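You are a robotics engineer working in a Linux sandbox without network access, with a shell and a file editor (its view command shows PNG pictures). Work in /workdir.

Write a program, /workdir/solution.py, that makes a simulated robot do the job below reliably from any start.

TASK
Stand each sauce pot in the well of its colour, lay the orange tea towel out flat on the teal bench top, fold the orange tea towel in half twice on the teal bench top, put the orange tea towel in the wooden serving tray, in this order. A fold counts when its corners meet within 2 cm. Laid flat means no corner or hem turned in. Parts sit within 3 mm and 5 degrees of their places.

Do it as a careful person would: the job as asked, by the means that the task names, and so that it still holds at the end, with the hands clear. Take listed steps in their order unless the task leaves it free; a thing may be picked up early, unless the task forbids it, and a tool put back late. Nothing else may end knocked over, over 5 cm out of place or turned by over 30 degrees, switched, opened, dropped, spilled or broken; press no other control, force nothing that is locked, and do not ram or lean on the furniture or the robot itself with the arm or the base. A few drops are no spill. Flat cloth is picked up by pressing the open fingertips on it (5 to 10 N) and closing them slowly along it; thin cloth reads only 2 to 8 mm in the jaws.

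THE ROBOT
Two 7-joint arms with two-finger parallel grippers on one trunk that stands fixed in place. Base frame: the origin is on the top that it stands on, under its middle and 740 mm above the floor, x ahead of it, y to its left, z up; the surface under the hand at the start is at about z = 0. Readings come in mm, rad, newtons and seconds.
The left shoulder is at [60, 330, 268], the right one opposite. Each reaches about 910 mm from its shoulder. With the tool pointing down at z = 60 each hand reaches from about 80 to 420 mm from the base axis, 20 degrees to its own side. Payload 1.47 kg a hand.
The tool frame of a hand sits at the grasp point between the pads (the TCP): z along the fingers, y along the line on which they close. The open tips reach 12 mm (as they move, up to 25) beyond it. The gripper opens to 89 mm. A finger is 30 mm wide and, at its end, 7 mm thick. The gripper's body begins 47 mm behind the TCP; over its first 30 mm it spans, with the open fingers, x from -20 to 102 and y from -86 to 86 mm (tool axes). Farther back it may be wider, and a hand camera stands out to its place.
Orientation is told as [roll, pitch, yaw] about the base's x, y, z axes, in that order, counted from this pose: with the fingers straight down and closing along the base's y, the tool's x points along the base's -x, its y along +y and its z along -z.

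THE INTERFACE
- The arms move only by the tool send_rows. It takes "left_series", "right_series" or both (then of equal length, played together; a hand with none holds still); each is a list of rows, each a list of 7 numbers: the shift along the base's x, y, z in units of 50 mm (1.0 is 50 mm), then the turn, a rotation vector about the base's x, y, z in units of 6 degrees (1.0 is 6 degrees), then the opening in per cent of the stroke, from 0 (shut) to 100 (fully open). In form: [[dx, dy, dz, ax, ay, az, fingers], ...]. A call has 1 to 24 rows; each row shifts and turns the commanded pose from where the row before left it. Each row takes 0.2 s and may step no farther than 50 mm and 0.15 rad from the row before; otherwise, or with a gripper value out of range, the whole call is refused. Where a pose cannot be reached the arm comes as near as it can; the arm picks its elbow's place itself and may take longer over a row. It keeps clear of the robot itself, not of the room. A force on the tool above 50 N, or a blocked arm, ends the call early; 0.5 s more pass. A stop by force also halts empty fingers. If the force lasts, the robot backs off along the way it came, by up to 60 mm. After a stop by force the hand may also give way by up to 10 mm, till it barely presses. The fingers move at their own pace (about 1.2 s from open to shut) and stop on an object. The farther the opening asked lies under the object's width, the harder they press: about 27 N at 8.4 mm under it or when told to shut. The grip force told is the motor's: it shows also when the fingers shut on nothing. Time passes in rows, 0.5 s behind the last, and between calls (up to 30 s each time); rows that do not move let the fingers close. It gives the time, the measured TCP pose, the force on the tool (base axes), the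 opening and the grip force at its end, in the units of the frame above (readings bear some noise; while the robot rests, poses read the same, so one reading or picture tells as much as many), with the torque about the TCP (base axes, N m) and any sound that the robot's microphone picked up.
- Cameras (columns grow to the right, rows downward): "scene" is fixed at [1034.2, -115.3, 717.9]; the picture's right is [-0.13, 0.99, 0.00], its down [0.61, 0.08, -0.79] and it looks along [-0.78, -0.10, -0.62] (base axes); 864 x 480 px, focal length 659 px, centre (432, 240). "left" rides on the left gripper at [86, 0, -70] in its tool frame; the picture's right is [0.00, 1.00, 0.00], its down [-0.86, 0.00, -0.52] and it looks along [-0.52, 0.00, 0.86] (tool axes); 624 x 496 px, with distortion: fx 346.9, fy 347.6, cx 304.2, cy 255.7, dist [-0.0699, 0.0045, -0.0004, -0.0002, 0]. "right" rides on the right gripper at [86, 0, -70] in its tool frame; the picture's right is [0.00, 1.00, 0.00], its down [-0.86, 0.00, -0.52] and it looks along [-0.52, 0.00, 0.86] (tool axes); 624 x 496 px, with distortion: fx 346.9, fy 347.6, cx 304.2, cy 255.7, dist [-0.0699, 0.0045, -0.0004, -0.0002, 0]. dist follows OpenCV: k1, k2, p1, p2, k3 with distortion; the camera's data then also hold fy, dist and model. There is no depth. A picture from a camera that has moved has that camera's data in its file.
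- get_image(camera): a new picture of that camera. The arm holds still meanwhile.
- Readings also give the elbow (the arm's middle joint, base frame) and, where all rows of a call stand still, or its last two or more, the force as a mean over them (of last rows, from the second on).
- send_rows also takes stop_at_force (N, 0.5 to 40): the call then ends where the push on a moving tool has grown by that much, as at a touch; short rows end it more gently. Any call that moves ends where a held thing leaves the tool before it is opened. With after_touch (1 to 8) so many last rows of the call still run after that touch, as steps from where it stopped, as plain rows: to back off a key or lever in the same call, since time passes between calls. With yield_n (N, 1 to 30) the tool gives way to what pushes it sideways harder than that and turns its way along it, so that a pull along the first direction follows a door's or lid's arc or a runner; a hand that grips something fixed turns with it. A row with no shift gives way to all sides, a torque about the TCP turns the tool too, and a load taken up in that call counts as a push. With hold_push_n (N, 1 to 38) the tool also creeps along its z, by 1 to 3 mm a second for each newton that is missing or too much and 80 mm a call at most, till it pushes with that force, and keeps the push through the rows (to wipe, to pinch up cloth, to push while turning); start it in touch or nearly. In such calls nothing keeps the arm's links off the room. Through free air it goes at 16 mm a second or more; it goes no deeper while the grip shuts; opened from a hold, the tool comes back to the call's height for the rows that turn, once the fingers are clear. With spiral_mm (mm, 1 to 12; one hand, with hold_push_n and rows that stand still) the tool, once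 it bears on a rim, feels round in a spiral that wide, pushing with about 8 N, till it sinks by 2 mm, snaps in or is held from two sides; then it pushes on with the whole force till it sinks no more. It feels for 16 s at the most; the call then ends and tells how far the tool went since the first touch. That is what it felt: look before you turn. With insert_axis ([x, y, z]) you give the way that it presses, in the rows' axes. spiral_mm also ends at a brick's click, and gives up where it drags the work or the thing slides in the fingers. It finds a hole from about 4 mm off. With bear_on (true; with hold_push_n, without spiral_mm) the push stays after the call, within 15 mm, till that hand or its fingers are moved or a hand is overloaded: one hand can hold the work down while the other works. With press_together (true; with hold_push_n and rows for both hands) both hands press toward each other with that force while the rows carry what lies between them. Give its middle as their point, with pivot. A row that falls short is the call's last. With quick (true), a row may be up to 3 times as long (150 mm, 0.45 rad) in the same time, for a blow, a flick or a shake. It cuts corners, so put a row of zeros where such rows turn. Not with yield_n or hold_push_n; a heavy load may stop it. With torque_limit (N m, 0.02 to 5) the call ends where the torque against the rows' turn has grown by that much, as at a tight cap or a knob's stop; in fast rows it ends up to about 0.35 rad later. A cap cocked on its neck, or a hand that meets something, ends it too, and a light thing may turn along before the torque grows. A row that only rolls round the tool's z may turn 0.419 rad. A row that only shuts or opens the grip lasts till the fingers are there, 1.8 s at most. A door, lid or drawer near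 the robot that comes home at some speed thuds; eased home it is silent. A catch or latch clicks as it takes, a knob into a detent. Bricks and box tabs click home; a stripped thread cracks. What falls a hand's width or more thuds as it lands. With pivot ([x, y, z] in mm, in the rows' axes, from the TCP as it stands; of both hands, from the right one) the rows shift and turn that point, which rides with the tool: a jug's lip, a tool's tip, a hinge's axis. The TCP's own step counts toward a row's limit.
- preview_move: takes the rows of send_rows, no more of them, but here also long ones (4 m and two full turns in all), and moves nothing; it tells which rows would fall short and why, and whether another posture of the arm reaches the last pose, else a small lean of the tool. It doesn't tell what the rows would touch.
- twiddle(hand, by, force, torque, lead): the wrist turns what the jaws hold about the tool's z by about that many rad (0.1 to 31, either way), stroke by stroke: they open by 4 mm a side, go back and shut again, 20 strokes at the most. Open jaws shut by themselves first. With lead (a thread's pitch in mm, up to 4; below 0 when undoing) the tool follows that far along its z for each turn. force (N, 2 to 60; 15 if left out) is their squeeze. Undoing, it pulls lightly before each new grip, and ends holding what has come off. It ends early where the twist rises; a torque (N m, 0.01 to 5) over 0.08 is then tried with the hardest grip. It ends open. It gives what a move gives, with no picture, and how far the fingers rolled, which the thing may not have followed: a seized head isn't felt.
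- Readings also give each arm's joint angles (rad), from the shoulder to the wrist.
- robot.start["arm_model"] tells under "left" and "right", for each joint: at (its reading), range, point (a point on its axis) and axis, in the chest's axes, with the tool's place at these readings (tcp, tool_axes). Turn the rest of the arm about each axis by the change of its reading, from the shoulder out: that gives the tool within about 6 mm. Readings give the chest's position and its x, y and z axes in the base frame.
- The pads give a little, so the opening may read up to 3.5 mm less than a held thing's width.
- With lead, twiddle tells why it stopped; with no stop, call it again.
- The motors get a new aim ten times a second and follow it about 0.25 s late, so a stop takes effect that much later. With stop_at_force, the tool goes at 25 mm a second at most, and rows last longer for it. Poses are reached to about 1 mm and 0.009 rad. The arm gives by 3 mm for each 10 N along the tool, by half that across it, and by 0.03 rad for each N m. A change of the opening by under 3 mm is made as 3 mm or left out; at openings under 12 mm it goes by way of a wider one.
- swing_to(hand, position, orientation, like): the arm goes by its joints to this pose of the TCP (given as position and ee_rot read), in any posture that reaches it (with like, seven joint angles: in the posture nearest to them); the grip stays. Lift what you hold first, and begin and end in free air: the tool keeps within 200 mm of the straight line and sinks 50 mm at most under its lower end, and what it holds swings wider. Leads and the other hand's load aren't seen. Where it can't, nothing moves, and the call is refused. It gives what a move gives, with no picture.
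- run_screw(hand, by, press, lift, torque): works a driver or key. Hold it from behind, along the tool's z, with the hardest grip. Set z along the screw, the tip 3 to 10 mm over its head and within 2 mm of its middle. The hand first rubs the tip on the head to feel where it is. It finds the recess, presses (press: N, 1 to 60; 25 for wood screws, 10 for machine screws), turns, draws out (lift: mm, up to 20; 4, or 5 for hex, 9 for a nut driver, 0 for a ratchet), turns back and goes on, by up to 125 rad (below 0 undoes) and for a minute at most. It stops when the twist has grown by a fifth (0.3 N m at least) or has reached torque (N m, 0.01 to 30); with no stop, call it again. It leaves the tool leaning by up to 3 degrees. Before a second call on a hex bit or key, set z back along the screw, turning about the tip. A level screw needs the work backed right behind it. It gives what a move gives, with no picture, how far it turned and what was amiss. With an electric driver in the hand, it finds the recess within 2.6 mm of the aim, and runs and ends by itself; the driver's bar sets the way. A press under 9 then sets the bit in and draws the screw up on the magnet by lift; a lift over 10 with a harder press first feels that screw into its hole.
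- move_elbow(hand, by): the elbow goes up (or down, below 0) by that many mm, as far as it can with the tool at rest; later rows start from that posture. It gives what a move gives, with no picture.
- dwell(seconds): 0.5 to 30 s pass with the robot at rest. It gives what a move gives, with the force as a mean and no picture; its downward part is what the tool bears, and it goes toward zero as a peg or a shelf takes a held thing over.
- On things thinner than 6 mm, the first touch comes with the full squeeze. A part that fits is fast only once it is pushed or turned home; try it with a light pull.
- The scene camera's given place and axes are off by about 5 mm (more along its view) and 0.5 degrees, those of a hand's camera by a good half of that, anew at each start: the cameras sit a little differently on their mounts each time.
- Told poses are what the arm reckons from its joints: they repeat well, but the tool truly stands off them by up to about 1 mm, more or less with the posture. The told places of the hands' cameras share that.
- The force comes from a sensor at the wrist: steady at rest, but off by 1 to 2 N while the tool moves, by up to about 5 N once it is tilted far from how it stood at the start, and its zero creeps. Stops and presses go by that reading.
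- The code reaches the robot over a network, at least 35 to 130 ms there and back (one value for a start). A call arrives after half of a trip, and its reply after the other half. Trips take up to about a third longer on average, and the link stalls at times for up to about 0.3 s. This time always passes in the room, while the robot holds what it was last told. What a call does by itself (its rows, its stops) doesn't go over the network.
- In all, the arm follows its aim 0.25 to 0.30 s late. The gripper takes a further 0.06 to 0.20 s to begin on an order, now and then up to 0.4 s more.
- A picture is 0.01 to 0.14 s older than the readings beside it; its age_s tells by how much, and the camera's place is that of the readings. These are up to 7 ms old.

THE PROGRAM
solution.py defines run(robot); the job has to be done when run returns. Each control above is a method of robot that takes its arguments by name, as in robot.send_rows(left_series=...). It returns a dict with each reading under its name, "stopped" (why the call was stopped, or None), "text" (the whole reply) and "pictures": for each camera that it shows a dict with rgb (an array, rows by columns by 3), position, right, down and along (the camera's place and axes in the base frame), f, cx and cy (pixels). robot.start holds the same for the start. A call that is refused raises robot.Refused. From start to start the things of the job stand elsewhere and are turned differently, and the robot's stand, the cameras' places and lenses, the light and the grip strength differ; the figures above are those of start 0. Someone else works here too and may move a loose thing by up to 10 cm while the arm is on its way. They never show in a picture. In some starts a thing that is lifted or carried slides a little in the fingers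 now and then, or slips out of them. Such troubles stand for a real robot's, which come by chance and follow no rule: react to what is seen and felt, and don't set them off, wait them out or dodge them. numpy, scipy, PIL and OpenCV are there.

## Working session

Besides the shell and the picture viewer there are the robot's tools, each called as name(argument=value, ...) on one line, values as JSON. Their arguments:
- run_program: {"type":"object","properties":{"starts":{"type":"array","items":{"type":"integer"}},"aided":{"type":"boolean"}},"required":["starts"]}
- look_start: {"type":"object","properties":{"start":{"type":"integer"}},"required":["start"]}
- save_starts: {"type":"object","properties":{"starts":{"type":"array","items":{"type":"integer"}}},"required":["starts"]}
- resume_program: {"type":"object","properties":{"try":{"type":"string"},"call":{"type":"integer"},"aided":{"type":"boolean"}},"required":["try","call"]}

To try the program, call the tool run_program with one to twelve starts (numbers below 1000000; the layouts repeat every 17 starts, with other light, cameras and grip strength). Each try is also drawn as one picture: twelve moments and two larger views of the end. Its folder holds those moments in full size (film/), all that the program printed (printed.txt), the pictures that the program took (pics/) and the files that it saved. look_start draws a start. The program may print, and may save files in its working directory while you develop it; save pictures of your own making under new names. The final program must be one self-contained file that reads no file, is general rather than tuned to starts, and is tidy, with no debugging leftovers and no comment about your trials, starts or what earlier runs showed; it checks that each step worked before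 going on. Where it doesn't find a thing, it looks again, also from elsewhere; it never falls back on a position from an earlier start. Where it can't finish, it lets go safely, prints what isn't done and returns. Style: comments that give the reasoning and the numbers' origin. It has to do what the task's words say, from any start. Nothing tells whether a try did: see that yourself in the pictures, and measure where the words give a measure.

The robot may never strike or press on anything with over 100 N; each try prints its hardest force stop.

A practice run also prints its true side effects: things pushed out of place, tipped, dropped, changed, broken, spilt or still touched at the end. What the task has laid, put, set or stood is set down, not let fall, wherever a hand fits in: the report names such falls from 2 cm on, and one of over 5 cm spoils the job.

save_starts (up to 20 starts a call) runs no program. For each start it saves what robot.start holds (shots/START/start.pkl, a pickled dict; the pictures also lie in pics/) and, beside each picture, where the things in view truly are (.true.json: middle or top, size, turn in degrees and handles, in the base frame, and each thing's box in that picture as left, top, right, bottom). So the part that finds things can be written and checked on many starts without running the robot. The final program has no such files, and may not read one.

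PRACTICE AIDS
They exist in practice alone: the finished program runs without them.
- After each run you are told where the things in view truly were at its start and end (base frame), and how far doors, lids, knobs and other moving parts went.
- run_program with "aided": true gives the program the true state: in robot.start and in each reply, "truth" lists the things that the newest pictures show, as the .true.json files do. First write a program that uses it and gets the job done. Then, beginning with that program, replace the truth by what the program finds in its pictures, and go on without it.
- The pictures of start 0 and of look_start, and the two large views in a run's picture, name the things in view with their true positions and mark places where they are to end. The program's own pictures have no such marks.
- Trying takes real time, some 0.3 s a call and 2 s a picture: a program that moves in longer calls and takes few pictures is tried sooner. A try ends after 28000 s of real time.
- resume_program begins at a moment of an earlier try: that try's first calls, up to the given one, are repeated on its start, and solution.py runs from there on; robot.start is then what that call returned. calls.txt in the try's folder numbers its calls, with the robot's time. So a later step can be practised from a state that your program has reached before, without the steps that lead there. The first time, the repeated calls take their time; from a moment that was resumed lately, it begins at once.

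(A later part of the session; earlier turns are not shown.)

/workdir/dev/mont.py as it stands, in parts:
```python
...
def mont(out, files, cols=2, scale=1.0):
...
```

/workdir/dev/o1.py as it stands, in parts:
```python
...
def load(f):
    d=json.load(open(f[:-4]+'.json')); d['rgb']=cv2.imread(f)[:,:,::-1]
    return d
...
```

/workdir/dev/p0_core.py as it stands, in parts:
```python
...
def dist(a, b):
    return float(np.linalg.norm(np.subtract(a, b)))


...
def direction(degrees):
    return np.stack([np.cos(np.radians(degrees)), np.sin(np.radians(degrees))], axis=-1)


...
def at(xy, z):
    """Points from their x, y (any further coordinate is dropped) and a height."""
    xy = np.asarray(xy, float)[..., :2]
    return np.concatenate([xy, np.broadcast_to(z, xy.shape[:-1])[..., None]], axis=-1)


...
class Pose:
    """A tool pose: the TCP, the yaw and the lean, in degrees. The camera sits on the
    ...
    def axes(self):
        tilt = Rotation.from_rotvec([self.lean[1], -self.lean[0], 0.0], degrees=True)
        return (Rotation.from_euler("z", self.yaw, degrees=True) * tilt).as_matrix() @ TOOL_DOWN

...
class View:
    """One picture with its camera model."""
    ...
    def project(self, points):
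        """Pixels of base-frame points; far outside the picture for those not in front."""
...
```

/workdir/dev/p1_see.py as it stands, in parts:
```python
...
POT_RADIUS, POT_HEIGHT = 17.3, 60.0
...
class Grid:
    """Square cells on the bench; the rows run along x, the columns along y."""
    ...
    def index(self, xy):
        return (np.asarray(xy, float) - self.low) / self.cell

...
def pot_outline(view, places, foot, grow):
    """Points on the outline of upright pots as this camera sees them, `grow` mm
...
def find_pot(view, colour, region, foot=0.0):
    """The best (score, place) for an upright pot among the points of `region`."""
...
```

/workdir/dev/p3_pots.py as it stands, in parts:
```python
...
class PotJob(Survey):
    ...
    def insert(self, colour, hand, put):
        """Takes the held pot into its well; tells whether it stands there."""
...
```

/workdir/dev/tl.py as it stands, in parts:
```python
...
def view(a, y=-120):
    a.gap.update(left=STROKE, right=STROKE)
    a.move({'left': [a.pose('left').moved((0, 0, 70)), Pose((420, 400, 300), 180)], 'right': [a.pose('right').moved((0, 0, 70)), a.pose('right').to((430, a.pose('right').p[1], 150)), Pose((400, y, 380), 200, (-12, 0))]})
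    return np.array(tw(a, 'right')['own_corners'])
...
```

```bash
cd /workdir; cat dev/p1_see.py; cat dev/mock.py; cat dev/tl.sh dev/tl.py dev/pv.py
```

```text
# ------------------------------------------------- finding the rigid things

# Sizes in mm, measured in the hand cameras' pictures.
POT_RADIUS, POT_HEIGHT = 17.3, 60.0
COLOURS = ("red", "white", "green", "yellow")
RIM_RADIUS, RIM_Z, WELL_PITCH = 21.0, 24.0, 48.0   # middle of the 4 mm wide rim
FLOOR_Z, WALL_Z = 6.0, 32.0                        # the tray's floor and wall top
BOX = np.array([194.0, 240.0])                     # the tray without the wells' shelf
ROW_OFFSET, SHELF_END = 156.0, 182.0               # wells and shelf, from the box's middle


class Grid:
    """Square cells on the bench; the rows run along x, the columns along y."""

    def __init__(self, low, high, cell):
        self.low, self.cell = np.array(low, float), cell
        self.xy = np.stack(np.meshgrid(*(np.arange(a, b, cell) for a, b in zip(low, high)),
                                       indexing="ij"), axis=-1)

    def index(self, xy):
        return (np.asarray(xy, float) - self.low) / self.cell

    def place(self, index):
        return self.low + np.asarray(index, float) * self.cell

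    def share(self, views, material, z):
        """For each cell, the share of the views seeing it that show the material."""
        shown, seen = 0.0, 0.3
        for view in views:
            shown = shown + view.sample(view.mask[material], at(self.xy, z))
            clear = view.mask[material] | ~(view.mask["dark"] | view.mask["white"])
            seen = seen + view.sample(clear, at(self.xy, z))
        return shown / seen


def outline(mask):
    """The outer contour of the mask's largest patch, as (column, row) points."""
    contours = cv2.findContours(mask.astype(np.uint8), cv2.RETR_EXTERNAL, cv2.CHAIN_APPROX_NONE)[0]
    return max(contours, key=cv2.contourArea)[:, 0] if contours else np.zeros((0, 2), np.int32)


def depth_in(polygon, points):
    """How far the points lie inside a convex, anticlockwise polygon; below 0 outside."""
    edges = np.roll(polygon, -1, axis=0) - polygon
    inward = left_of(edges / np.linalg.norm(edges, axis=1, keepdims=True))
    return (np.asarray(points)[..., :2] @ inward.T - (polygon * inward).sum(axis=1)).min(axis=-1)


def rectangle(middle, yaw, size):
    signs = np.array([[-1, -1], [1, -1], [1, 1], [-1, 1]]) / 2
    return middle + signs * size @ direction([yaw, yaw + 90])


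def find_bench(views):
    """The outline, anticlockwise, of as much of the bench top as the views show."""
    grid = Grid((-400, -1100), (800, 1100), 4.0)
    teal = ndimage.binary_closing(grid.share(views, "teal", 0.0) > 0.45, iterations=2)
    points = outline(ndimage.binary_opening(teal, iterations=3))
    if len(points) < 200:
        return None
    hull = cv2.convexHull(grid.place(points[:, ::-1]).astype(np.float32))
    return cv2.approxPolyDP(hull, 4.0, True)[:, 0].astype(float)


class Tray:
    """The middle of the tray's box and the direction from there to the row of wells."""

    def __init__(self, middle, yaw):
        self.middle, self.yaw = np.array(middle, float), float(yaw)

    @cached_property
    def wells(self):
        along = WELL_PITCH * (np.arange(4)[:, None] - 1.5) * direction(self.yaw - 90)
        return self.middle + ROW_OFFSET * direction(self.yaw) + along

    @cached_property
    def box(self):
        return rectangle(self.middle, self.yaw, BOX[::-1])

    @cached_property
    def footprint(self):
        middle = self.middle + (SHELF_END - BOX[1] / 2) / 2 * direction(self.yaw)
        return rectangle(middle, self.yaw, np.array([SHELF_END + BOX[1] / 2, BOX[0]]))

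    def pattern(self, xy):
        """Weights for the points: wood on the box but not around it, colour on the wells."""
        local = (xy - self.middle) @ direction([self.yaw, self.yaw + 90]).T
        beyond = (np.abs(local) - BOX[::-1] / 2 + 2).max(axis=-1)
        wells = np.linalg.norm(xy[..., None, :] - self.wells, axis=-1).min(axis=-1) < RIM_RADIUS + 2
        inside = (beyond < 0) & (beyond > -22)
        around = (beyond > 0) & (beyond < 22) & (local[..., 0] < BOX[1] / 2)
        return inside / inside.sum() - around / around.sum(), wells / wells.sum()


def find_tray(views, bench):
    """Matches the tray's pattern over the whole bench, first coarsely in its turn."""
    grid = Grid(bench.min(axis=0), bench.max(axis=0), 3.0)
    wood = grid.share(views, "wood", WALL_Z / 2)
    tint = sum(grid.share(views, colour, RIM_Z) for colour in ("red", "green", "yellow"))
    patch = Grid((-210, -210), (211, 211), grid.cell).xy

    def match(yaw):
        weights = Tray((0, 0), yaw).pattern(patch)
        score = sum(signal.correlate(image, w, "same", "fft") for image, w in zip((wood, tint), weights))
        return score.max(), yaw, np.unravel_index(score.argmax(), score.shape)

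    coarse = max(map(match, np.arange(0.0, 360.0, 8.0)))[1]
    score, yaw, index = max(map(match, coarse + np.arange(-5.0, 5.5, 1.0)))
    return Tray(grid.place(index), yaw) if score > 0.55 else None


def rim_score(view, places):
    """A well's rim is a ring that is brighter than what lies just in and outside it."""
    bright = view.colour.max(axis=2)
    ring = direction(np.arange(0.0, 360.0, 7.5))
    inner, rim, outer = (view.sample(bright, at(places[:, None] + (RIM_RADIUS + d) * ring, RIM_Z))
                         for d in (-3.5, 0.0, 3.5))
    return np.minimum(rim - inner, rim - outer).clip(-0.03, 0.1).mean(axis=1)


def find_rims(view, tray):
    """The four rims' middles and scores (0.1 for a whole rim) near the tray's place.
    The row is fitted as a whole first, so that no rim is taken for its neighbour."""
    def row(yaw):
        spread = Tray((0, 0), yaw).wells - Tray((0, 0), yaw).wells.mean(axis=0)
        place, score = climb(lambda p: sum(rim_score(view, p + s) for s in spread),
                             tray.wells.mean(axis=0), 12.0)
        return score, place + spread

    guess = max((row(tray.yaw + d) for d in (-3, -1.5, 0, 1.5, 3)), key=lambda r: r[0])[1]
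    places, scores = zip(*(climb(lambda p: rim_score(view, p), g, 2.4) for g in guess))
    return np.array(places), np.array(scores)


def tray_from_rims(rims):
    yaw = heading((np.arange(4) - 1.5) @ rims) + 90
    return Tray(rims.mean(axis=0) - ROW_OFFSET * direction(yaw), yaw)


def rim_votes(view, rims):
    """For each rim, the share of it that shows each of the colours."""
    points = at(rims[:, None] + RIM_RADIUS * direction(np.arange(0.0, 360.0, 10.0)), RIM_Z)
    return np.array([view.sample(view.mask[c], points).mean(axis=1) for c in COLOURS]).T


def fit_mount(sightings, z, shape, guess):
    """How far a hand camera sits off its told place, from (view, places) of the same
    marks at height z, seen with the hand turned several ways. `shape` gives the marks'
    places from a few unknowns, which are returned too, as is the misfit in mm. The
    stated errors, 3 mm and 0.3 degrees, are the prior; a mark is found to 0.3 mm."""
    pixels = [(view.picture, view.project(at(places, z))) for view, places in sightings]

    def misfit(x):
        off = [(View(picture, x[:6]).on_level(u, z) - shape(x[6:])) / 0.3 for picture, u in pixels]
        return np.r_[np.ravel(off), x[:3] / 3.0, x[3:6] / 0.3]

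    fit = optimize.least_squares(misfit, np.r_[np.zeros(6), guess], loss="soft_l1")
    return fit.x[:6], fit.x[6:], 0.3 * float(np.std(fit.fun[:-6]))


def pot_outline(view, places, foot, grow):
    """Points on the outline of upright pots as this camera sees them, `grow` mm
    outside it: first 19 round the far half of the lid, then 8 down the sides."""
    away = places - view.origin[:2]
    turn = np.r_[np.linspace(-90, 90, 19), [90] * 4, [-90] * 4]
    height = np.r_[[POT_HEIGHT] * 19, [20, 30, 40, 50] * 2]
    outward = direction(np.degrees(np.arctan2(away[:, 1:], away[:, :1])) + turn)
    return at(places[:, None] + (POT_RADIUS + grow) * outward, foot + height)


def pot_score(view, colour, places, foot):
    """Near 1 where the lid and the sides have the colour and the surroundings have not."""
    lid = at(places[:, None] + np.r_[[[0, 0]], 11 * direction(np.arange(0.0, 360.0, 45.0))],
             foot + POT_HEIGHT)
    own, body = view.mask[colour], view.mask[colour] | view.mask["white"]   # white labels
    inside = view.sample(body, pot_outline(view, places, foot, -5.0)).mean(axis=1)
    outside = view.sample(own, pot_outline(view, places, foot, 5.0)).mean(axis=1)
    return np.minimum(view.sample(own, lid).mean(axis=1), inside) - outside


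def find_pot(view, colour, region, foot=0.0):
    """The best (score, place) for an upright pot among the points of `region`."""
    lid = view.sample(view.mask[colour], at(region, foot + POT_HEIGHT))
    places = region[lid > 0.5]
    if not len(places):
        return 0.0, None
    scores = pot_score(view, colour, places, foot)

    def contrast(p):
        inner, outer = (view.sample(view.colour, pot_outline(view, p, foot, g)) for g in (-0.9, 0.9))
        return np.linalg.norm(inner - outer, axis=2).clip(0, 0.35).mean(axis=1)

    best = places[scores > scores.max() - 0.02]
    best = best[np.linalg.norm(best - places[scores.argmax()], axis=1) < 10].mean(axis=0)
    return float(scores.max()), climb(contrast, best, 4.0)[0]


def pot_drop(view, place, foot):
    """How far a held pot has slid down: where the far edge of its lid and the near
    edge of its foot both show best."""
    away = direction(heading(place - view.origin[:2]) + np.linspace(-50, 50, 15))

    def edges(drop):
        contrast = 1.0
        for outward, z in ((away, foot + POT_HEIGHT - drop), (-away, foot - drop)):
            inner, outer = (view.sample(view.colour, at(place + (POT_RADIUS + g) * outward, z)) for g in (-1.5, 1.5))
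            contrast *= np.linalg.norm(inner - outer, axis=1).clip(0, 0.25).mean()
        return contrast * (1 - abs(drop) / 60)

    return max(np.arange(-4.0, 25.0, 0.5), key=edges)
"""Crude kinematic stand-in for the robot: only for catching programming errors."""
import sys, pickle, json, numpy as np, cv2, runpy, os
from scipy.spatial.transform import Rotation as Rot
G = runpy.run_path('/workdir/solution.py'); View=G['View']; at=G['at']; direction=G['direction']; rectangle=G['rectangle']
R0=np.diag([-1.,1,-1])
COL={'red':(195,85,77),'white':(238,238,228),'green':(108,160,95),'yellow':(220,183,80)}
SAID=set()
def once(*a):
    if (a[0],a[1]//15) not in SAID: SAID.add((a[0],a[1]//15)); print(*a)
class Cloth:
    def __init__(s,c,k):
        s.n=(16,11); U=np.stack(np.meshgrid(np.linspace(-199,199,16),np.linspace(-134,134,11),indexing='ij'),-1).reshape(-1,2); s.U=U
        a=k*1.1; W=U@direction([a*57,a*57+90]); s.X=at(c+np.c_[50*np.sin(W[:,0]/70)+.1*W[:,1],90*np.sin(W[:,1]/90)+.1*W[:,0]],1.)
        s.D=np.linalg.norm(U[:,None]-U,axis=2); s.I,s.J=np.nonzero(np.triu(s.D<40,1)); s.L=s.D[s.I,s.J]; s.pin={}
    def step(s,tips):
        if not s.pin and s.X[:,2].max()<3: return
        X=s.X; N=len(X)
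        for _ in range(8):
            X[:,2]=np.maximum(X[:,2]-12,1)
            for it in range(8):
                d=X[s.J]-X[s.I]; l=np.linalg.norm(d,axis=1)+1e-6; e=(l-s.L)/l; air=(X[s.I,2]>3)|(X[s.J,2]>3); c=(np.where(e>0,e,np.maximum(e,-1)*.5*air))[:,None]*d*.22
                w=np.where(X[:,2]>3,1,.5)
                for k in range(3): X[:,k]+=w*(np.bincount(s.I,c[:,k],N)-np.bincount(s.J,c[:,k],N))
                for h,(i,o) in s.pin.items():
                    d=X-tips[h]; l=np.linalg.norm(d,axis=1)+1e-6; X[:]=tips[h]+d*np.minimum(1,s.D[i]/l)[:,None]
                for h,(i,o) in s.pin.items(): X[i]=tips[h]
                X[:,2]=np.maximum(X[:,2],1)
    def taut(s,tips):
        return len(s.pin)==2 and np.linalg.norm(tips['left']-tips['right'])>s.D[s.pin['left'][0],s.pin['right'][0]]
class Robot:
    class Refused(Exception): pass
    def __init__(s,k):
        s.start=pickle.load(open(f'/workdir/shots/{k}/start.pkl','rb')); s.t=0; s.calls=0
        T={x['name']:x for x in json.load(open(f'/workdir/shots/{k}/pics/000_scene.true.json'))['things']}
        s.p={h:np.array(s.start[h+'_position']) for h in('left','right')}; s.R={h:R0.copy() for h in s.p}; s.g={h:89. for h in s.p}
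        s.pots={c:at(T[n+' sauce pot']['centre'],0) for c,n in zip(COL,('chilli','garlic','mint','mango'))}
        s.tray=G['Tray'](T['serving tray']['top'][:2],T['serving tray']['yaw']+90); s.held={}
        s.bench=rectangle(np.array(T.get('teal bench top',{'top':[180,50]})['top'][:2]),0,np.array([690,1290]))
        s.ch={h:G['Chain'](s.start['arm_model'][h],np.array(s.start['chest position'])) for h in s.p}; s.q={h:np.array(s.start[h+'_joint angles']) for h in s.p}; s.rear=0; s.swings=0
        s.cloth=Cloth(np.array(T['orange tea towel']['centre'][:2]),k)
    def reply(s,stopped=None):
        r={'stopped':stopped,'text':'every row is in reach','time':s.t,'pictures':{},'truth':[{'name':'towel','own_corners':s.cloth.X[[0,10,165,175]].round().tolist()}]}; s.calls+=1
        for h in s.p:
            y=330 if h=='left' else -330
            tw=G['wrap'](G['Pose'].of(s.p[h],s.R[h]).yaw-G['heading'](s.p[h][:2]-[60,y])-180)
            r.update({h+'_position':s.p[h].round(1).tolist(),h+'_ee_rot':Rot.from_matrix(s.R[h]@R0).as_euler('xyz').tolist(),h+'_opening':s.g[h],h+'_contact_force':[0,0,0],h+'_mean force':[0,0,0],h+'_gripper_force':0,h+'_elbow':s.ch[h].state(s.q[h])[0][3].tolist(),h+'_joint angles':s.q[h].tolist()})
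        return r
    def send_rows(s,left_series=None,right_series=None,**k):
        json.dumps([left_series,right_series,k])
        if left_series and right_series: assert len(left_series)==len(right_series)
        for n in range(len(left_series or right_series)):
            for h,rows in (('left',left_series),('right',right_series)):
                if rows is None: continue
                assert 1<=len(rows)<=24
                r=rows[n]
                q=3 if k.get('quick') else 1
                assert np.linalg.norm(r[:3])<=q and np.radians(6*np.linalg.norm(r[3:6]))<=.15*q and 0<=r[6]<=100,r
                s.p[h]=s.p[h]+50*np.array(r[:3]); s.R[h]=Rot.from_rotvec(6*np.array(r[3:6]),degrees=True).as_matrix()@s.R[h]
                s.q[h]=s.ch[h].solve(s.q[h],s.p[h],s.R[h])[0]; P,A,t,_=s.ch[h].state(s.q[h]); s.rear=min(s.rear,G['elbow_rear'](P[3,0],A[3,0]))
                if np.linalg.norm(t-s.p[h])>8: once('ik',s.calls,h,s.p[h].round(),t.round())
                if (s.q[h]<s.ch[h].range[:,0]).any() or (s.q[h]>s.ch[h].range[:,1]).any(): once('limit',s.calls,h,np.degrees(s.q[h]).round())
                g=r[6]*.89
                if g>36: s.held.pop(h,None)
                elif h not in s.held:
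                    for c,p in s.pots.items():
                        if np.linalg.norm(p+[0,0,56]-s.p[h])<15: s.held[h]=(c,s.R[h].T@(p-s.p[h]))
                tip=s.p[h]+25*s.R[h][:,2]
                if g>10: s.cloth.pin.pop(h,None)
                elif g<1 and s.g[h]>5 and h not in s.held:
                    d=np.linalg.norm(s.cloth.X-tip,axis=1)
                    if d.min()<28: s.cloth.pin[h]=(d.argmin(),0)
                s.g[h]=33. if h in s.held else max(g,3.*(h in s.cloth.pin))
                if h in s.held: s.pots[s.held[h][0]]=s.p[h]+s.R[h]@s.held[h][1]
            tips={h:s.p[h]+25*s.R[h][:,2] for h in s.p}; s.cloth.step(tips)
            if k.get('stop_at_force')==3 and s.cloth.taut(tips): return s.reply('as was asked')
            if np.linalg.norm(s.p['left']-s.p['right'])<190: once('hands close',s.calls,s.p)
        s.t+=.2*len(left_series or right_series)+.6
        return s.reply()
    def preview_move(s,left_series=None,right_series=None,**k):
        if len(left_series or right_series)>24: print('long preview'); raise s.Refused()
        return s.reply()
    def dwell(s,seconds): return s.reply()
    def swing_to(s,hand,position,orientation,like=None):
        s.p[hand]=np.array(position); s.R[hand]=Rot.from_euler('xyz',orientation).as_matrix()@R0; q=np.array(like)
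        for _ in range(6): q=s.ch[hand].solve(q,s.p[hand],s.R[hand])[0]
        s.q[hand]=q; s.t+=1.5; s.swings+=1; return s.reply()
    def get_image(s,camera):
        p=dict(s.start['pictures'][camera])
        if camera!='scene':
            R=s.R[camera]; p.update(position=s.p[camera]+R@[86,0,-70],right=R@[0,1,0],down=R@[-.8556,0,-.5176],along=R@[-.5176,0,.8556])
        v=View(p); im=np.zeros_like(p['rgb']); im[:]=(110,120,60)
        def poly(P,c,dense=False):
            if dense: P=np.concatenate([np.linspace(a,b,40) for a,b in zip(P,np.roll(P,-1,0))])
            u=v.project(P); u=u[u[:,0]>-9000]
            if len(u)>2: cv2.fillPoly(im,[cv2.convexHull((u*16).astype(np.int32))],c,cv2.LINE_AA,4)
        poly(at(s.bench,0),(88,130,130),True); poly(at(s.tray.footprint,5),(120,97,68),True)
        poly(at(rectangle(s.tray.middle,s.tray.yaw,np.array([240,194])),16),(163,131,93),True); C=direction(np.arange(0,360,10.))
        X=s.cloth.X.reshape(16,11,3)
        for i in range(15):
            for j in range(10): poly(X[i:i+2,j:j+2].reshape(4,3),(190,118,70))
        for c,w in zip(COL,s.tray.wells): poly(at(w+23*C,24),COL[c]); poly(at(w+19*C,24),(120,97,68))
        for c,q in sorted(s.pots.items(),key=lambda i:-np.linalg.norm(i[1]-v.origin)): poly(np.r_[at(q[:2]+17.3*C,max(q[2],24*(q[2]>3))),at(q[:2]+17.3*C,q[2]+60)],COL[c])
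        p['rgb']=im; cv2.imwrite('%03d.jpg'%s.calls,im[:,:,::-1]); r=s.reply(); r['pictures']={camera:p}; return r
os.makedirs('/tmp/mock'+os.environ.get('M','')+'',exist_ok=True); os.chdir('/tmp/mock'+os.environ.get('M','')+'')
for k in sys.argv[1:]:
    os.system('rm -f /tmp/mock'+os.environ.get('M','')+'/*')
    r=Robot(int(k)); G['run'](r); print(k,'t=%.0f'%r.t,r.calls,'swings',r.swings,'rear %.0f'%r.rear,os.popen('grep -cE "^(plan|relay)" log.txt; grep -E "GIVEUP|FENCE|no travel|no hover|UNREACH|no pinch|Error" log.txt|head -6; tail -1 log.txt').read().replace('\n','; '),[round(float(np.linalg.norm(r.pots[c][:2]-w)),1) for c,w in zip(COL,r.tray.wells)])
# towel log without truth
sed -n '/^area 1/,$p' runs/$1/log.txt | grep -vE "^(survey|  pairs|  scene|   ELBOW|left_|right_|   now|  end|area|   swivel|  pic|done)" | sed -E 's/ -> \[[^]]*\]//; s/^ +//; s/stopped in row//; s/; the comm.*//' | cut -c1-${2:-70} | awk '/^(FLATTEN|FOLD|TRAY)/{printf "\n"} {printf "%s; ",$0}'; echo
class Chk(Room):
    def move(self, paths, step=48.0, **o):
        for h, p in paths.items():
            W = self.along(h, self.pose(h), [p] if isinstance(p, Pose) else list(p))
            e = min(self.elbow_x(h, q) for q in W); s = [self.stretch(h, q) for q in W]
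            if e < -85 or max(s) > 635 or min(s) < 125: LOG('   WARN', h, e, min(s), max(s), W[-1].p, W[-1].lean)
        r = super().move(paths, step, **o)
        if r: LOG('   STOP', r[:90])
        for h, p in paths.items():
            g = p if isinstance(p, Pose) else p[-1]
            if not r and self.off(h, g) > 8: LOG('   OFF', h, self.pose(h).p, g.p, self.now['text'][:150])
        return r
def sh(a, h, tag):
    l = a.now; LOG(tag, h[0], 't=%.1f' % l['time'], np.array(l[h+'_position']), a.pose(h).lean, 'F', np.array(l[h+'_contact_force']), 'o', l[h+'_opening'], 'g', l[h+'_gripper_force'])
def tw(a, cam='scene'):
    a.look(cam); t = truth(a, 'towel')
    LOG('  towel', cam, t and (t['own_corners'], t['lies_open'], t['top_z']))
    return t
def best_yaw(a, h, xy, closing):
    return min((closing + 90, closing - 90), key=lambda y: abs(a.twist(h, Pose(at(xy, 0), y))))
def pinch(a, h, xy, yaw, gap=40., push=7., n=8, lean=(0, 0)):
    a.gap[h] = gap
    g = Pose(np.zeros(3), yaw, lean); g = g.to(at(xy, 8) - tip_length(gap) * g.axes[:, 2])
    a.move({h: [g.moved(70 * UP), g]})
    still = lambda g: [0.]*6 + [100*g/STROKE]
    a.send({h: [still(gap)]*5}, hold_push_n=push); sh(a, h, ' pressed')
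    a.send({h: [still(g) for g in np.linspace(gap, 0, n + 1)[1:]]}, hold_push_n=push); sh(a, h, ' closed')
    a.gap[h] = 0
def resume(robot):
    robot.start.setdefault('arm_model', None)
    a = Chk(robot)
    return a
def view(a, y=-120):
    a.gap.update(left=STROKE, right=STROKE)
    a.move({'left': [a.pose('left').moved((0, 0, 70)), Pose((420, 400, 300), 180)], 'right': [a.pose('right').moved((0, 0, 70)), a.pose('right').to((430, a.pose('right').p[1], 150)), Pose((400, y, 380), 200, (-12, 0))]})
    return np.array(tw(a, 'right')['own_corners'])
def pinch2(a, G, gap=40., push=7., n=4):
    for h in G: a.gap[h] = gap
    G = {h: g.to(at(g.p, 8) - tip_length(gap) * g.axes[:, 2]) for h, g in G.items()}
    a.move({h: [g.moved(70 * UP), g] for h, g in G.items()})
    still = lambda g: [0.]*6 + [100*g/STROKE]
    for h in G:
        a.send({h: [still(gap)]*5 + [still(g) for g in np.linspace(gap, 0, n + 1)[1:]]}, hold_push_n=push); sh(a, h, ' closed')
        a.gap[h] = 0
def spread(a, h, out, gap=44., push=4., n=4):
    a.send({h: [[0.]*7]*4}, hold_push_n=push); sh(a, h, ' down')
    a.send({h: [[*(at(out, 0) * gap / 2 / n / 50), 0, 0, 0, 100*g/STROKE] for g in np.linspace(0, gap, n + 1)[1:]] + [[0.]*6 + [100*gap/STROKE]]*3}, hold_push_n=push); sh(a, h, ' spread')
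    a.gap[h] = gap
"""pv.py out cols cell regex run ... : top views of the towel pictures whose NEXT log line matches regex (prefix < : whose previous lines do)"""
import sys,glob,re; sys.path.insert(0,'/workdir/dev')
from o1 import *
def files(run):
    L=[l for l in open(f'/workdir/runs/{run}/log.txt') if not re.match(r'   (swivel|ELBOW)|  (pairs|scene)',l)]
    F=sorted((f for f in glob.glob(f'/workdir/runs/{run}/pics/*.png') if '/000_' not in f),key=lambda f:int(f.split('/')[-1].split('_')[0]))
    I=[i for i,l in enumerate(L) if l.startswith('  pic ')]
    if '#' in L[I[0]]: F=[F[int(re.search(r'#(\d+)',L[i]).group(1))-1] for i in I]
    else: F=[f for f in F if 'scene' not in f][-len(I):]
    return [(f,L[i],L[i+1].strip(),L[i-1].strip(),' '.join(l.strip()[:12] for l in L[max(0,i-4):i] if l.startswith('  span'))) for f,i in zip(F,I)]
if __name__=='__main__':
    out,cols,cell,pat=sys.argv[1],int(sys.argv[2]),float(sys.argv[3]),sys.argv[4]; ims=[]
    for run in sys.argv[5:]:
        for f,l,nxt,prev,span in files(run):
            if re.search(pat[1:],prev) if pat[0]=='<' else re.search(pat,nxt):
                im=draw(f,cell); cv2.putText(im,'t'+l.split()[4]+' '+span+' '+nxt[:34],(30,42),0,.4,(255,255,255),1)
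                m=re.search(r'\{(\[\[.*?\]\])',l)
                if m:
                    for p in json.loads(m.group(1)): cv2.circle(im,draw.px(np.array(p[:2])),4,(0,0,255),1)
                ims.append(im)
    mont(out,ims,cols)
```

```bash
cd /workdir; ls runs/016_start0; head -c 1500 runs/016_start0/calls.txt; grep -h "short\|no travel" runs/016_start{0,2,15}/log.txt | cut -c1-150 | head -30; cat dev/pl.py
```

```text
calls.txt
film
film.png
log.txt
pics
printed.txt
solution.py
1 2.6 s swing_to
2 6.0 s swing_to
3 8.9 s send_rows
4 8.9 s get_image
5 9.0 s get_image
6 11.9 s send_rows
7 12.0 s get_image
8 12.0 s get_image
9 14.5 s send_rows
10 14.5 s get_image
11 14.7 s get_image
12 16.9 s send_rows
13 17.0 s get_image
14 17.1 s get_image
15 21.2 s preview_move
16 22.8 s send_rows
17 24.4 s swing_to
18 24.5 s preview_move
19 26.5 s send_rows
20 26.6 s get_image
21 28.1 s preview_move
22 30.8 s send_rows
23 30.8 s get_image
24 32.3 s preview_move
25 34.9 s send_rows
26 35.0 s get_image
27 38.1 s swing_to
28 38.2 s preview_move
29 43.6 s send_rows
30 43.8 s preview_move
31 49.2 s send_rows
32 49.3 s get_image
33 50.6 s preview_move
34 53.3 s send_rows
35 53.3 s get_image
36 54.9 s preview_move
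37 57.5 s send_rows
38 57.6 s get_image
39 60.2 s preview_move
40 66.4 s send_rows
41 67.2 s send_rows
42 67.3 s preview_move
43 69.5 s send_rows
44 69.6 s get_image
45 71.1 s swing_to
46 71.2 s preview_move
47 72.6 s send_rows
48 73.4 s send_rows
49 74.8 s send_rows
50 75.6 s send_rows
51 77.1 s swing_to
52 77.2 s preview_move
53 79.8 s send_rows
54 79.9 s get_image
55 80.1 s preview_move
56 81.5 s send_rows
57 82.3 s send_rows
58 83.1 s send_rows
59 85.0 s send_rows
60 86.2 s send_rows
61 87.4 s send_rows
62 88.4 s preview_move
63 92.3 s send_rows
64 92.4 s preview_move
65 95.1 s swing_to
66 95.2 s preview_move
67 99.8 s send_rows
68 99.9 s get_image
69 100.0 s preview_move
70 101.4 s send_rows
71 102.8 s send_rows
72 103.8 s send_rows
73 103.9 s preview_move
74   short 64 ((left [39,-177,120] 44.5 [-30.0,0.0]))
   no travel 64 left [327,625,378] [39,-177,120] 44.5 [-30.0,0.0]
   short 77 ((left [198,-243,128] 181 [15.0,0.0]))
   no travel 77 left [412,70,136] [198,-243,128] 181 [15.0,0.0]
   short 80 ((left [167,-202,120] 101 [-30.0,0.0]))
   no travel 80 left [328,627,380] [167,-202,120] 101 [-30.0,0.0]
   short 114 ((left [287,457,151] 218 [30.0,0.0]))
   no travel 114 left [66,-209,79] [287,457,151] 218 [30.0,0.0]
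   short 115 ((left [273,445,161] 218 [30.0,0.0]))
   no travel 115 left [66,-209,79] [273,445,161] 218 [30.0,0.0]
   short 116 ((left [305,472,178] 218 [30.0,0.0]))
   no travel 116 left [66,-209,79] [305,472,178] 218 [30.0,0.0]
   short 117 ((left [289,458,190] 218 [30.0,0.0]))
   no travel 117 left [66,-209,79] [289,458,190] 218 [30.0,0.0]
   short 118 ((left [324,486,204] 218 [30.0,0.0]))
   no travel 118 left [66,-209,79] [324,486,204] 218 [30.0,0.0]
   short 119 ((left [305,471,219] 218 [30.0,0.0]))
   no travel 119 left [66,-209,79] [305,471,219] 218 [30.0,0.0]
   short 120 ((left [273,464,151] 263 [30.0,0.0]))
   no travel 120 left [66,-209,79] [273,464,151] 263 [30.0,0.0]
   short 121 ((left [271,446,161] 263 [30.0,0.0]))
   no travel 121 left [66,-209,79] [271,446,161] 263 [30.0,0.0]
   short 122 ((left [276,488,178] 263 [30.0,0.0]))
   no travel 122 left [66,-209,79] [276,488,178] 263 [30.0,0.0]
   short 123 ((left [274,467,190] 263 [30.0,0.0]))
   no travel 123 left [66,-209,79] [274,467,190] 263 [30.0,0.0]
   short 124 ((left [279,512,204] 263 [30.0,0.0]))
   no travel 124 left [66,-209,79] [279,512,204] 263 [30.0,0.0]
   short 125 ((left [276,487,219] 263 [30.0,0.0]))
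   no travel 125 left [66,-209,79] [276,487,219] 263 [30.0,0.0]
import sys,re,glob,json,numpy as np
for r in sorted(glob.glob('/workdir/runs/%s_*'%sys.argv[1]),key=lambda r:int(r.split('start')[1])):
    o=[r.split('_')[-1][5:]+':']; n=0
    for l in open(r+'/log.txt'):
        v=[np.array(json.loads(x)) for x in re.findall(r'\[[-0-9.,e]+\]',l)]; w=l.split()
        if l.startswith('mount'): o.append('m%s%s/%s'%(w[2][0],w[3],w[-1]))
        if l.startswith(('plan','relay')): lean=w[5]; n+=1
        if n>8: break
        if l.startswith('take') and len(v)>1: o.append('| %s%s L%s s%s'%(w[1][0],w[2][0],lean,w[3])+(' e%.1f'%np.linalg.norm(v[0]-v[2][:2]) if len(v)>2 else ''))
        if l.startswith('rim'): o.append('d'+w[w.index('drop')+1]+(str((v[3]-v[2]).round().astype(int).tolist()).replace(' ','') if len(v)>3 else ''))
        if l.startswith('lowered'): o.append('z%.0f'%v[0][2])
        if l.startswith('spiral'): o.append('SPIRAL'+w[1])
        if l.startswith('no hover'): o.append('nohover')
        if 'left the tool' in l: o.append('SLIP')
        if l.startswith('area'): break
    print(' '.join(o))
```

```bash
cd /workdir; grep -n "take\|^plan\|survey" runs/016_start3/log.txt | cut -c1-170 | head -14; ls runs/016_start3/pics | grep png | tr '\n' ' ' | cut -c1-900; cat dev/o1.py
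```

```text
1:survey 16.8 [[-136,-748],[-112,-752],[536,-744],[548,-732],[552,536],[540,548],[-120,556],[-144,540],[-152,408],[-152,-692],[-148,-736]] ([292,379] 279) ((386 -478 103 
4:plan yellow right [198,-84,56] 241 0 [239,215,62] 262 61.9
5:take yellow right 1 [197,-83] [198,-84] {[197,-84,30] 0}
8:plan green left [171,-237,56] 191 15 [288,217,62] 164 82.8
9:take green left 1 [168,-238] [168,-238] {[166,-239,30] 0}
12:plan white right [194,-378,55] 160 30 [340,223,61] 164 116
13:take white right 0.55 [218,-393] [189,-376] {[187,-378,30] 0}
14:survey 138 [[-136,-748],[-112,-752],[536,-744],[548,-732],[552,536],[540,548],[-120,556],[-144,540],[-152,408],[-152,-692],[-148,-736]] ([286,379] 277) ((386 -480 105 
15:plan white right [190,-379,55] 159 30 [340,223,61] 164 138
16:take white right 0.58 [221,-387] [185,-377] {[187,-378,30] 0}
17:survey 162 [[-136,-748],[-112,-752],[536,-744],[548,-732],[552,536],[540,548],[-120,556],[-144,540],[-152,408],[-152,-692],[-148,-736]] ([286,379] 277) ((386 -478 103 
18:plan white right [190,-379,55] 159 30 [340,223,61] 164 162
19:take white right 0.573 [217,-393] [185,-377] {[187,-378,30] 0}
20:survey 187 [[-136,-748],[-112,-752],[536,-744],[548,-732],[552,536],[540,548],[-120,556],[-144,540],[-152,408],[-152,-692],[-148,-736]] ([286,379] 277) ((386 -478 103 
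000_left.png 000_right.png 000_scene.png 005_left.png 006_right.png 009_left.png 010_right.png 012_left.png 013_right.png 015_left.png 016_right.png 023_left.png 026_left.png 030_left.png 038_right.png 042_right.png 045_right.png 049_right.png 060_right.png 076_left.png 087_left.png 100_right.png 105_left.png 106_right.png 108_left.png 109_right.png 111_left.png 112_right.png 115_left.png 116_right.png 122_right.png 126_left.png 127_right.png 130_left.png 131_right.png 133_left.png 134_right.png 136_left.png 137_right.png 143_right.png 148_left.png 149_right.png 151_left.png 152_right.png 154_left.png 155_right.png 157_left.png 158_right.png 164_right.png 169_left.png 170_right.png 172_left.png 173_right.png 175_left.png 176_right.png 178_left.png 179_right.png 185_right.png 190_left.png 191_right.png 193_left.png 194_right.png 196_left.png 197_right.png 199_left.png 200_right.png 206_ri
import sys, json, numpy as np, cv2, time
sys.path.insert(0,'/workdir/dev'); from mont import mont
exec(''.join(open('/workdir/dev/'+f).read() for f in ('p0_core.py','p1_see.py','p1t_see.py')))
def load(f):
    d=json.load(open(f[:-4]+'.json')); d['rgb']=cv2.imread(f)[:,:,::-1]
    return d
def draw(f, cell=1.3, half=(190,270), bench=rectangle(np.array([200.,-100]),0,np.array([700,1400])), tray=None):
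    v=View(load(f)); o=Outline(v,bench,tray)
    mid=o.box[0] if o.found else np.array([350,-300.])
    g=Grid(mid-half,mid+half,cell)
    im=(v.sample(v.colour,at(g.xy,2)).clip(0,1)*255).astype(np.uint8)[:,:,::-1].copy()
    px=lambda p:tuple(int(round(c)) for c in g.index(p)[::-1])
    draw.px=px
    if o.found:
        for p,fr in zip(o.points[::2],o.free[::2]):
            c,r=px(p)
            if 0<=r<im.shape[0] and 0<=c<im.shape[1]: im[r,c]=(0,255,0) if fr else (255,0,255)
        for c in o.corners:
            for s in c.sides: cv2.line(im,px(c.place),px(c.place+30*s),(255,0,0),1)
            cv2.putText(im,'%.0f/%.1f'%(c.angle,c.crooked),px(c.place),0,.35,(255,255,255),1)
        cv2.putText(im,'%.2f %s %s'%(o.area/LONG/SHORT,o.box[2].round(),o.gaps.round()),(30,28),0,0.4,(0,255,255),1)
    for x in range(-200,800,100): cv2.putText(im,str(x),(0,int(g.index((x,0))[0])+4),0,.35,(255,255,255),1)
    for y in range(-900,900,100): cv2.putText(im,'|'+str(y),(int(g.index((0,y))[1])-2,im.shape[0]-4),0,.35,(255,255,255),1)
    cv2.putText(im,'/'.join([p for p in f.split('/') if p not in('runs','pics','','workdir')])[:-4],(30,14),0,0.4,(0,255,255),1)
    return im
if __name__=='__main__':
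    mont(sys.argv[1],[draw(f,cell=float(sys.argv[3])) for f in sys.argv[4:]],int(sys.argv[2]))
```

```bash
cd /workdir; python3 - <<'E'
import sys; sys.path.insert(0,'dev')
from o1 import *
ims=[]
for f in ('100_right','122_right'):
    v=View(load(f'runs/016_start3/pics/{f}.png')); old=np.array([187,-378.])
    print(find_pot(v,'white',Grid(old-8,old+8,2.).xy.reshape(-1,2)))
    im=v.rgb[:,:,::-1].copy()
    for p in v.project(pot_outline(v,old[None],0,0))[0]: cv2.circle(im,tuple(p.round().astype(int).tolist()),1,(0,0,255),-1)
    ims.append(im)
mont('v/a.png',ims[:1],1)
E
```

```text
(0.34490740299224854, array([ 192.33333333, -378.91666667]))
(0.3402777910232544, array([ 191.95833333, -378.54166667]))
```

View /workdir/v/a.png

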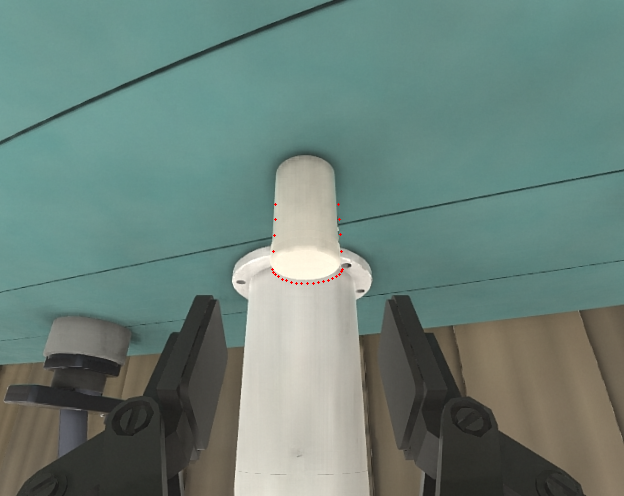

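```bash
cd /workdir; ls runs/016_start3/pics | head -12; cat runs/016_start3/pics/100_right.json | head -c 700; grep -h "^mount" runs/016_start3/log.txt
cat > dev/e7.py <<'E'
import sys,re,glob; sys.path.insert(0,'/workdir/dev')
from o1 import *
import o1
E=[]
for r in sorted(glob.glob('/workdir/runs/%s_*'%sys.argv[1])):
    mount={}; takes=[]
    for l in open(r+'/log.txt'):
        v=[np.array(json.loads(x)) for x in re.findall(r'\[[-0-9.,e]+\]',l)]; w=l.split()
        if l.startswith('mount'): mount[w[2]]=v[0]
        if l.startswith('plan') or l.startswith('relay'): last=(v[0],float(w[4]),float(w[5]))
        if l.startswith('take') and len(v)>2: takes.append((w[1],w[2],v[1],v[2],last,v[0]))
    P={f:json.load(open(f)) for f in glob.glob(r+'/pics/*.json') if 'true' not in f}
    for c,h,old,true,(p,yaw,lean),logged in takes[:6]:
        pose=Pose(p,yaw,(lean,0)); cam=pose.p+pose.axes@[86,0,-145]
        f=min((f for f in P if h in f),key=lambda f:dist(P[f]['position'],cam))
        v=View(load(f[:-5]+'.png'),mount.get(h,np.zeros(6)))
        s,q=find_pot(v,c,Grid(old-130,old+130,2.).xy.reshape(-1,2))
        if s<.8: s,q=find_pot(v,c,Grid(old-8,old+8,2.).xy.reshape(-1,2))
        if q is None: print(r[-7:],c,'none'); continue
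        e=(q-true[:2])@direction([yaw,yaw+90]).T; E.append((lean,s,*e))
        if abs(e).max()>2 or s<.85: print(r[-7:],c,h,lean,round(s,2),e.round(1),f[-14:])
E=np.array(E)
for L in np.unique(E[:,0]): k=E[:,0]==L; print(L,k.sum(),E[k,1].min().round(2),np.median(E[k,2:],0).round(1),E[k,2:].std(0).round(1))
E
OMP_NUM_THREADS=1 python3 dev/e7.py 016
```

```text
000_left.json
000_left.png
000_right.json
000_right.png
000_scene.json
000_scene.png
005_left.json
005_left.png
006_right.json
006_right.png
009_left.json
009_left.png
{"position": [331.8, -428.7, 137.3], "right": [-0.3386, -0.941, -0.0008], "down": [-0.4551, 0.163, 0.8754], "along": [-0.8235, 0.2968, -0.4834], "f": 346.9, "cx": 304.2, "cy": 255.7, "fy": 347.6, "dist": [-0.0699, 0.0045, -0.0004, -0.0002, 0], "model": "radial", "age_s": 0.083}mount wells left 3 [-0.19,-1.75,3.85,-1.1,0.06,0.08] 0.365
mount wells right 3 [1.12,0.68,-0.91,-0.26,-0.02,-0.03] 0.483
start11 red left 30.0 1.0 [ 2.1 -0.9] /055_left.json
start11 white left 15.0 1.0 [ 2.7 -0.7] /082_left.json
start11 green left 15.0 1.0 [ 2.4 -1. ] /125_left.json
start11 green none
start11 green none
start11 green none
start15 red right 30.0 1.0 [-3.2  0.1] 048_right.json
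start15 white left 15.0 1.0 [3.  3.3] /077_left.json
start15 white left 30.0 1.0 [2.8 1. ] /107_left.json
start15 green left 42.0 1.0 [ 2.8 -0.5] /195_left.json
_start2 red left -42.0 1.0 [2.4 1.1] /125_left.json
_start3 white right 30.0 0.35 [-1.7 -0. ] 100_right.json
_start3 white right 30.0 0.33 [-2.1  0.1] 390_right.json
_start3 white right 30.0 0.33 [-2.1  0.1] 390_right.json
_start3 white right 30.0 0.35 [-1.   0.2] 469_right.json
-42.0 1 1.0 [2.4 1.1] [0. 0.]
-30.0 1 1.0 [0.9 1.1] [0. 0.]
-15.0 2 1.0 [0.3 0.4] [0.2 0.3]
0.0 22 0.99 [-0.3  0.3] [0.8 0.8]
15.0 13 1.0 [0.3 0. ] [1.3 1.1]
30.0 15 0.33 [-0.2  0.1] [1.6 0.6]
42.0 1 1.0 [ 2.8 -0.5] [0. 0.]
```

```bash
cd /workdir; python3 - <<'E'
import re
s=open('dev/p1_see.py').read()
old=s[s.index('def pot_outline'):s.index('def pot_score')]
new='''def pot_outline(view, places, foot, grow):
    """Points on the outline of upright pots as this camera sees them, `grow` mm outside
    it: round the far half of the lid, down the sides and, for a pot on the bench, round
    the near end. That is the foot, just above its rounded edge, unless the lid hides it."""
    away = places - view.origin[:2]
    turn = np.r_[np.linspace(-90, 90, 19), [90] * 4, [-90] * 4, np.linspace(130, 230, 0 if foot else 15)]
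    height = np.tile(np.r_[[POT_HEIGHT] * 19, [20, 30, 40, 50] * 2, [FOOT_Z] * (len(turn) - 27)], (len(places), 1))
    height[np.linalg.norm(away, axis=1) < 2 * POT_RADIUS, 27:] = POT_HEIGHT
    outward = direction(np.degrees(np.arctan2(away[:, 1:], away[:, :1])) + turn)
    return at(places[:, None] + (POT_RADIUS + grow) * outward, foot + height)


'''
s=s.replace(old,new).replace('POT_RADIUS, POT_HEIGHT = 17.3, 60.0','POT_RADIUS, POT_HEIGHT, FOOT_Z = 17.3, 60.0, 2.0')
open('dev/p1_see.py','w').write(s)
E
OMP_NUM_THREADS=1 python3 dev/e7.py 016; sed -i 's/17.3, 60.0, 2.0/17.3, 60.0, 1.0/' dev/p1_see.py;  OMP_NUM_THREADS=1 python3 dev/e7.py 016 | tail -7
```

```text
_start1 green left 0.0 0.64 [ 1.3 -0.2] /078_left.json
start11 red left 30.0 1.0 [ 2.3 -0.9] /055_left.json
start11 white left 15.0 1.0 [ 3.  -0.8] /082_left.json
start11 green left 15.0 1.0 [ 2.  -0.9] /125_left.json
start11 green none
start11 green none
start11 green none
start13 red right 0.0 0.7 [ 0.2 -0.7] 128_right.json
start15 red right 30.0 1.0 [-3.2  0.2] 048_right.json
start15 white left 15.0 1.0 [2.5 3.2] /077_left.json
start15 white left 30.0 1.0 [2.2 1.1] /107_left.json
start15 yellow left 0.0 1.0 [2.4 0.7] /216_left.json
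_start2 green left 0.0 0.64 [-0.5  1. ] /074_left.json
_start2 red left 0.0 0.64 [1.1 0.3] /141_left.json
_start3 green left 15.0 1.0 [-2.  -0.9] /076_left.json
_start3 white right 30.0 0.58 [-0.1 -0.2] 100_right.json
_start3 white right 30.0 0.57 [-0.4 -0.1] 390_right.json
_start3 white right 30.0 0.57 [-0.4 -0.1] 390_right.json
_start3 white right 30.0 0.57 [0.4 0.3] 469_right.json
_start5 white left 0.0 1.0 [ 2.1 -1.2] /094_left.json
_start7 red left 0.0 0.76 [ 0.1 -0.5] /147_left.json
_start9 red left 0.0 0.79 [-0.9 -0.5] /115_left.json
-42.0 1 0.96 [1.8 1.2] [0. 0.]
-30.0 1 1.0 [0.9 1.1] [0. 0.]
-15.0 2 1.0 [1.2 0.3] [0.1 0.4]
0.0 22 0.64 [0.2 0.3] [1.1 0.7]
15.0 13 0.91 [0.8 0.2] [1.2 1.1]
30.0 15 0.57 [ 0.3 -0. ] [1.4 0.6]
42.0 1 1.0 [-1.5 -0.3] [0. 0.]
-42.0 1 0.97 [1.7 1.2] [0. 0.]
-30.0 1 1.0 [0.9 1.1] [0. 0.]
-15.0 2 0.99 [1.2 0.3] [0.2 0.3]
0.0 22 0.64 [0.3 0.2] [1.  0.7]
15.0 13 0.89 [0.4 0. ] [1.4 1.2]
30.0 15 0.57 [1.  0.1] [1.8 0.6]
42.0 1 1.0 [ 0.1 -0.2] [0. 0.]
```

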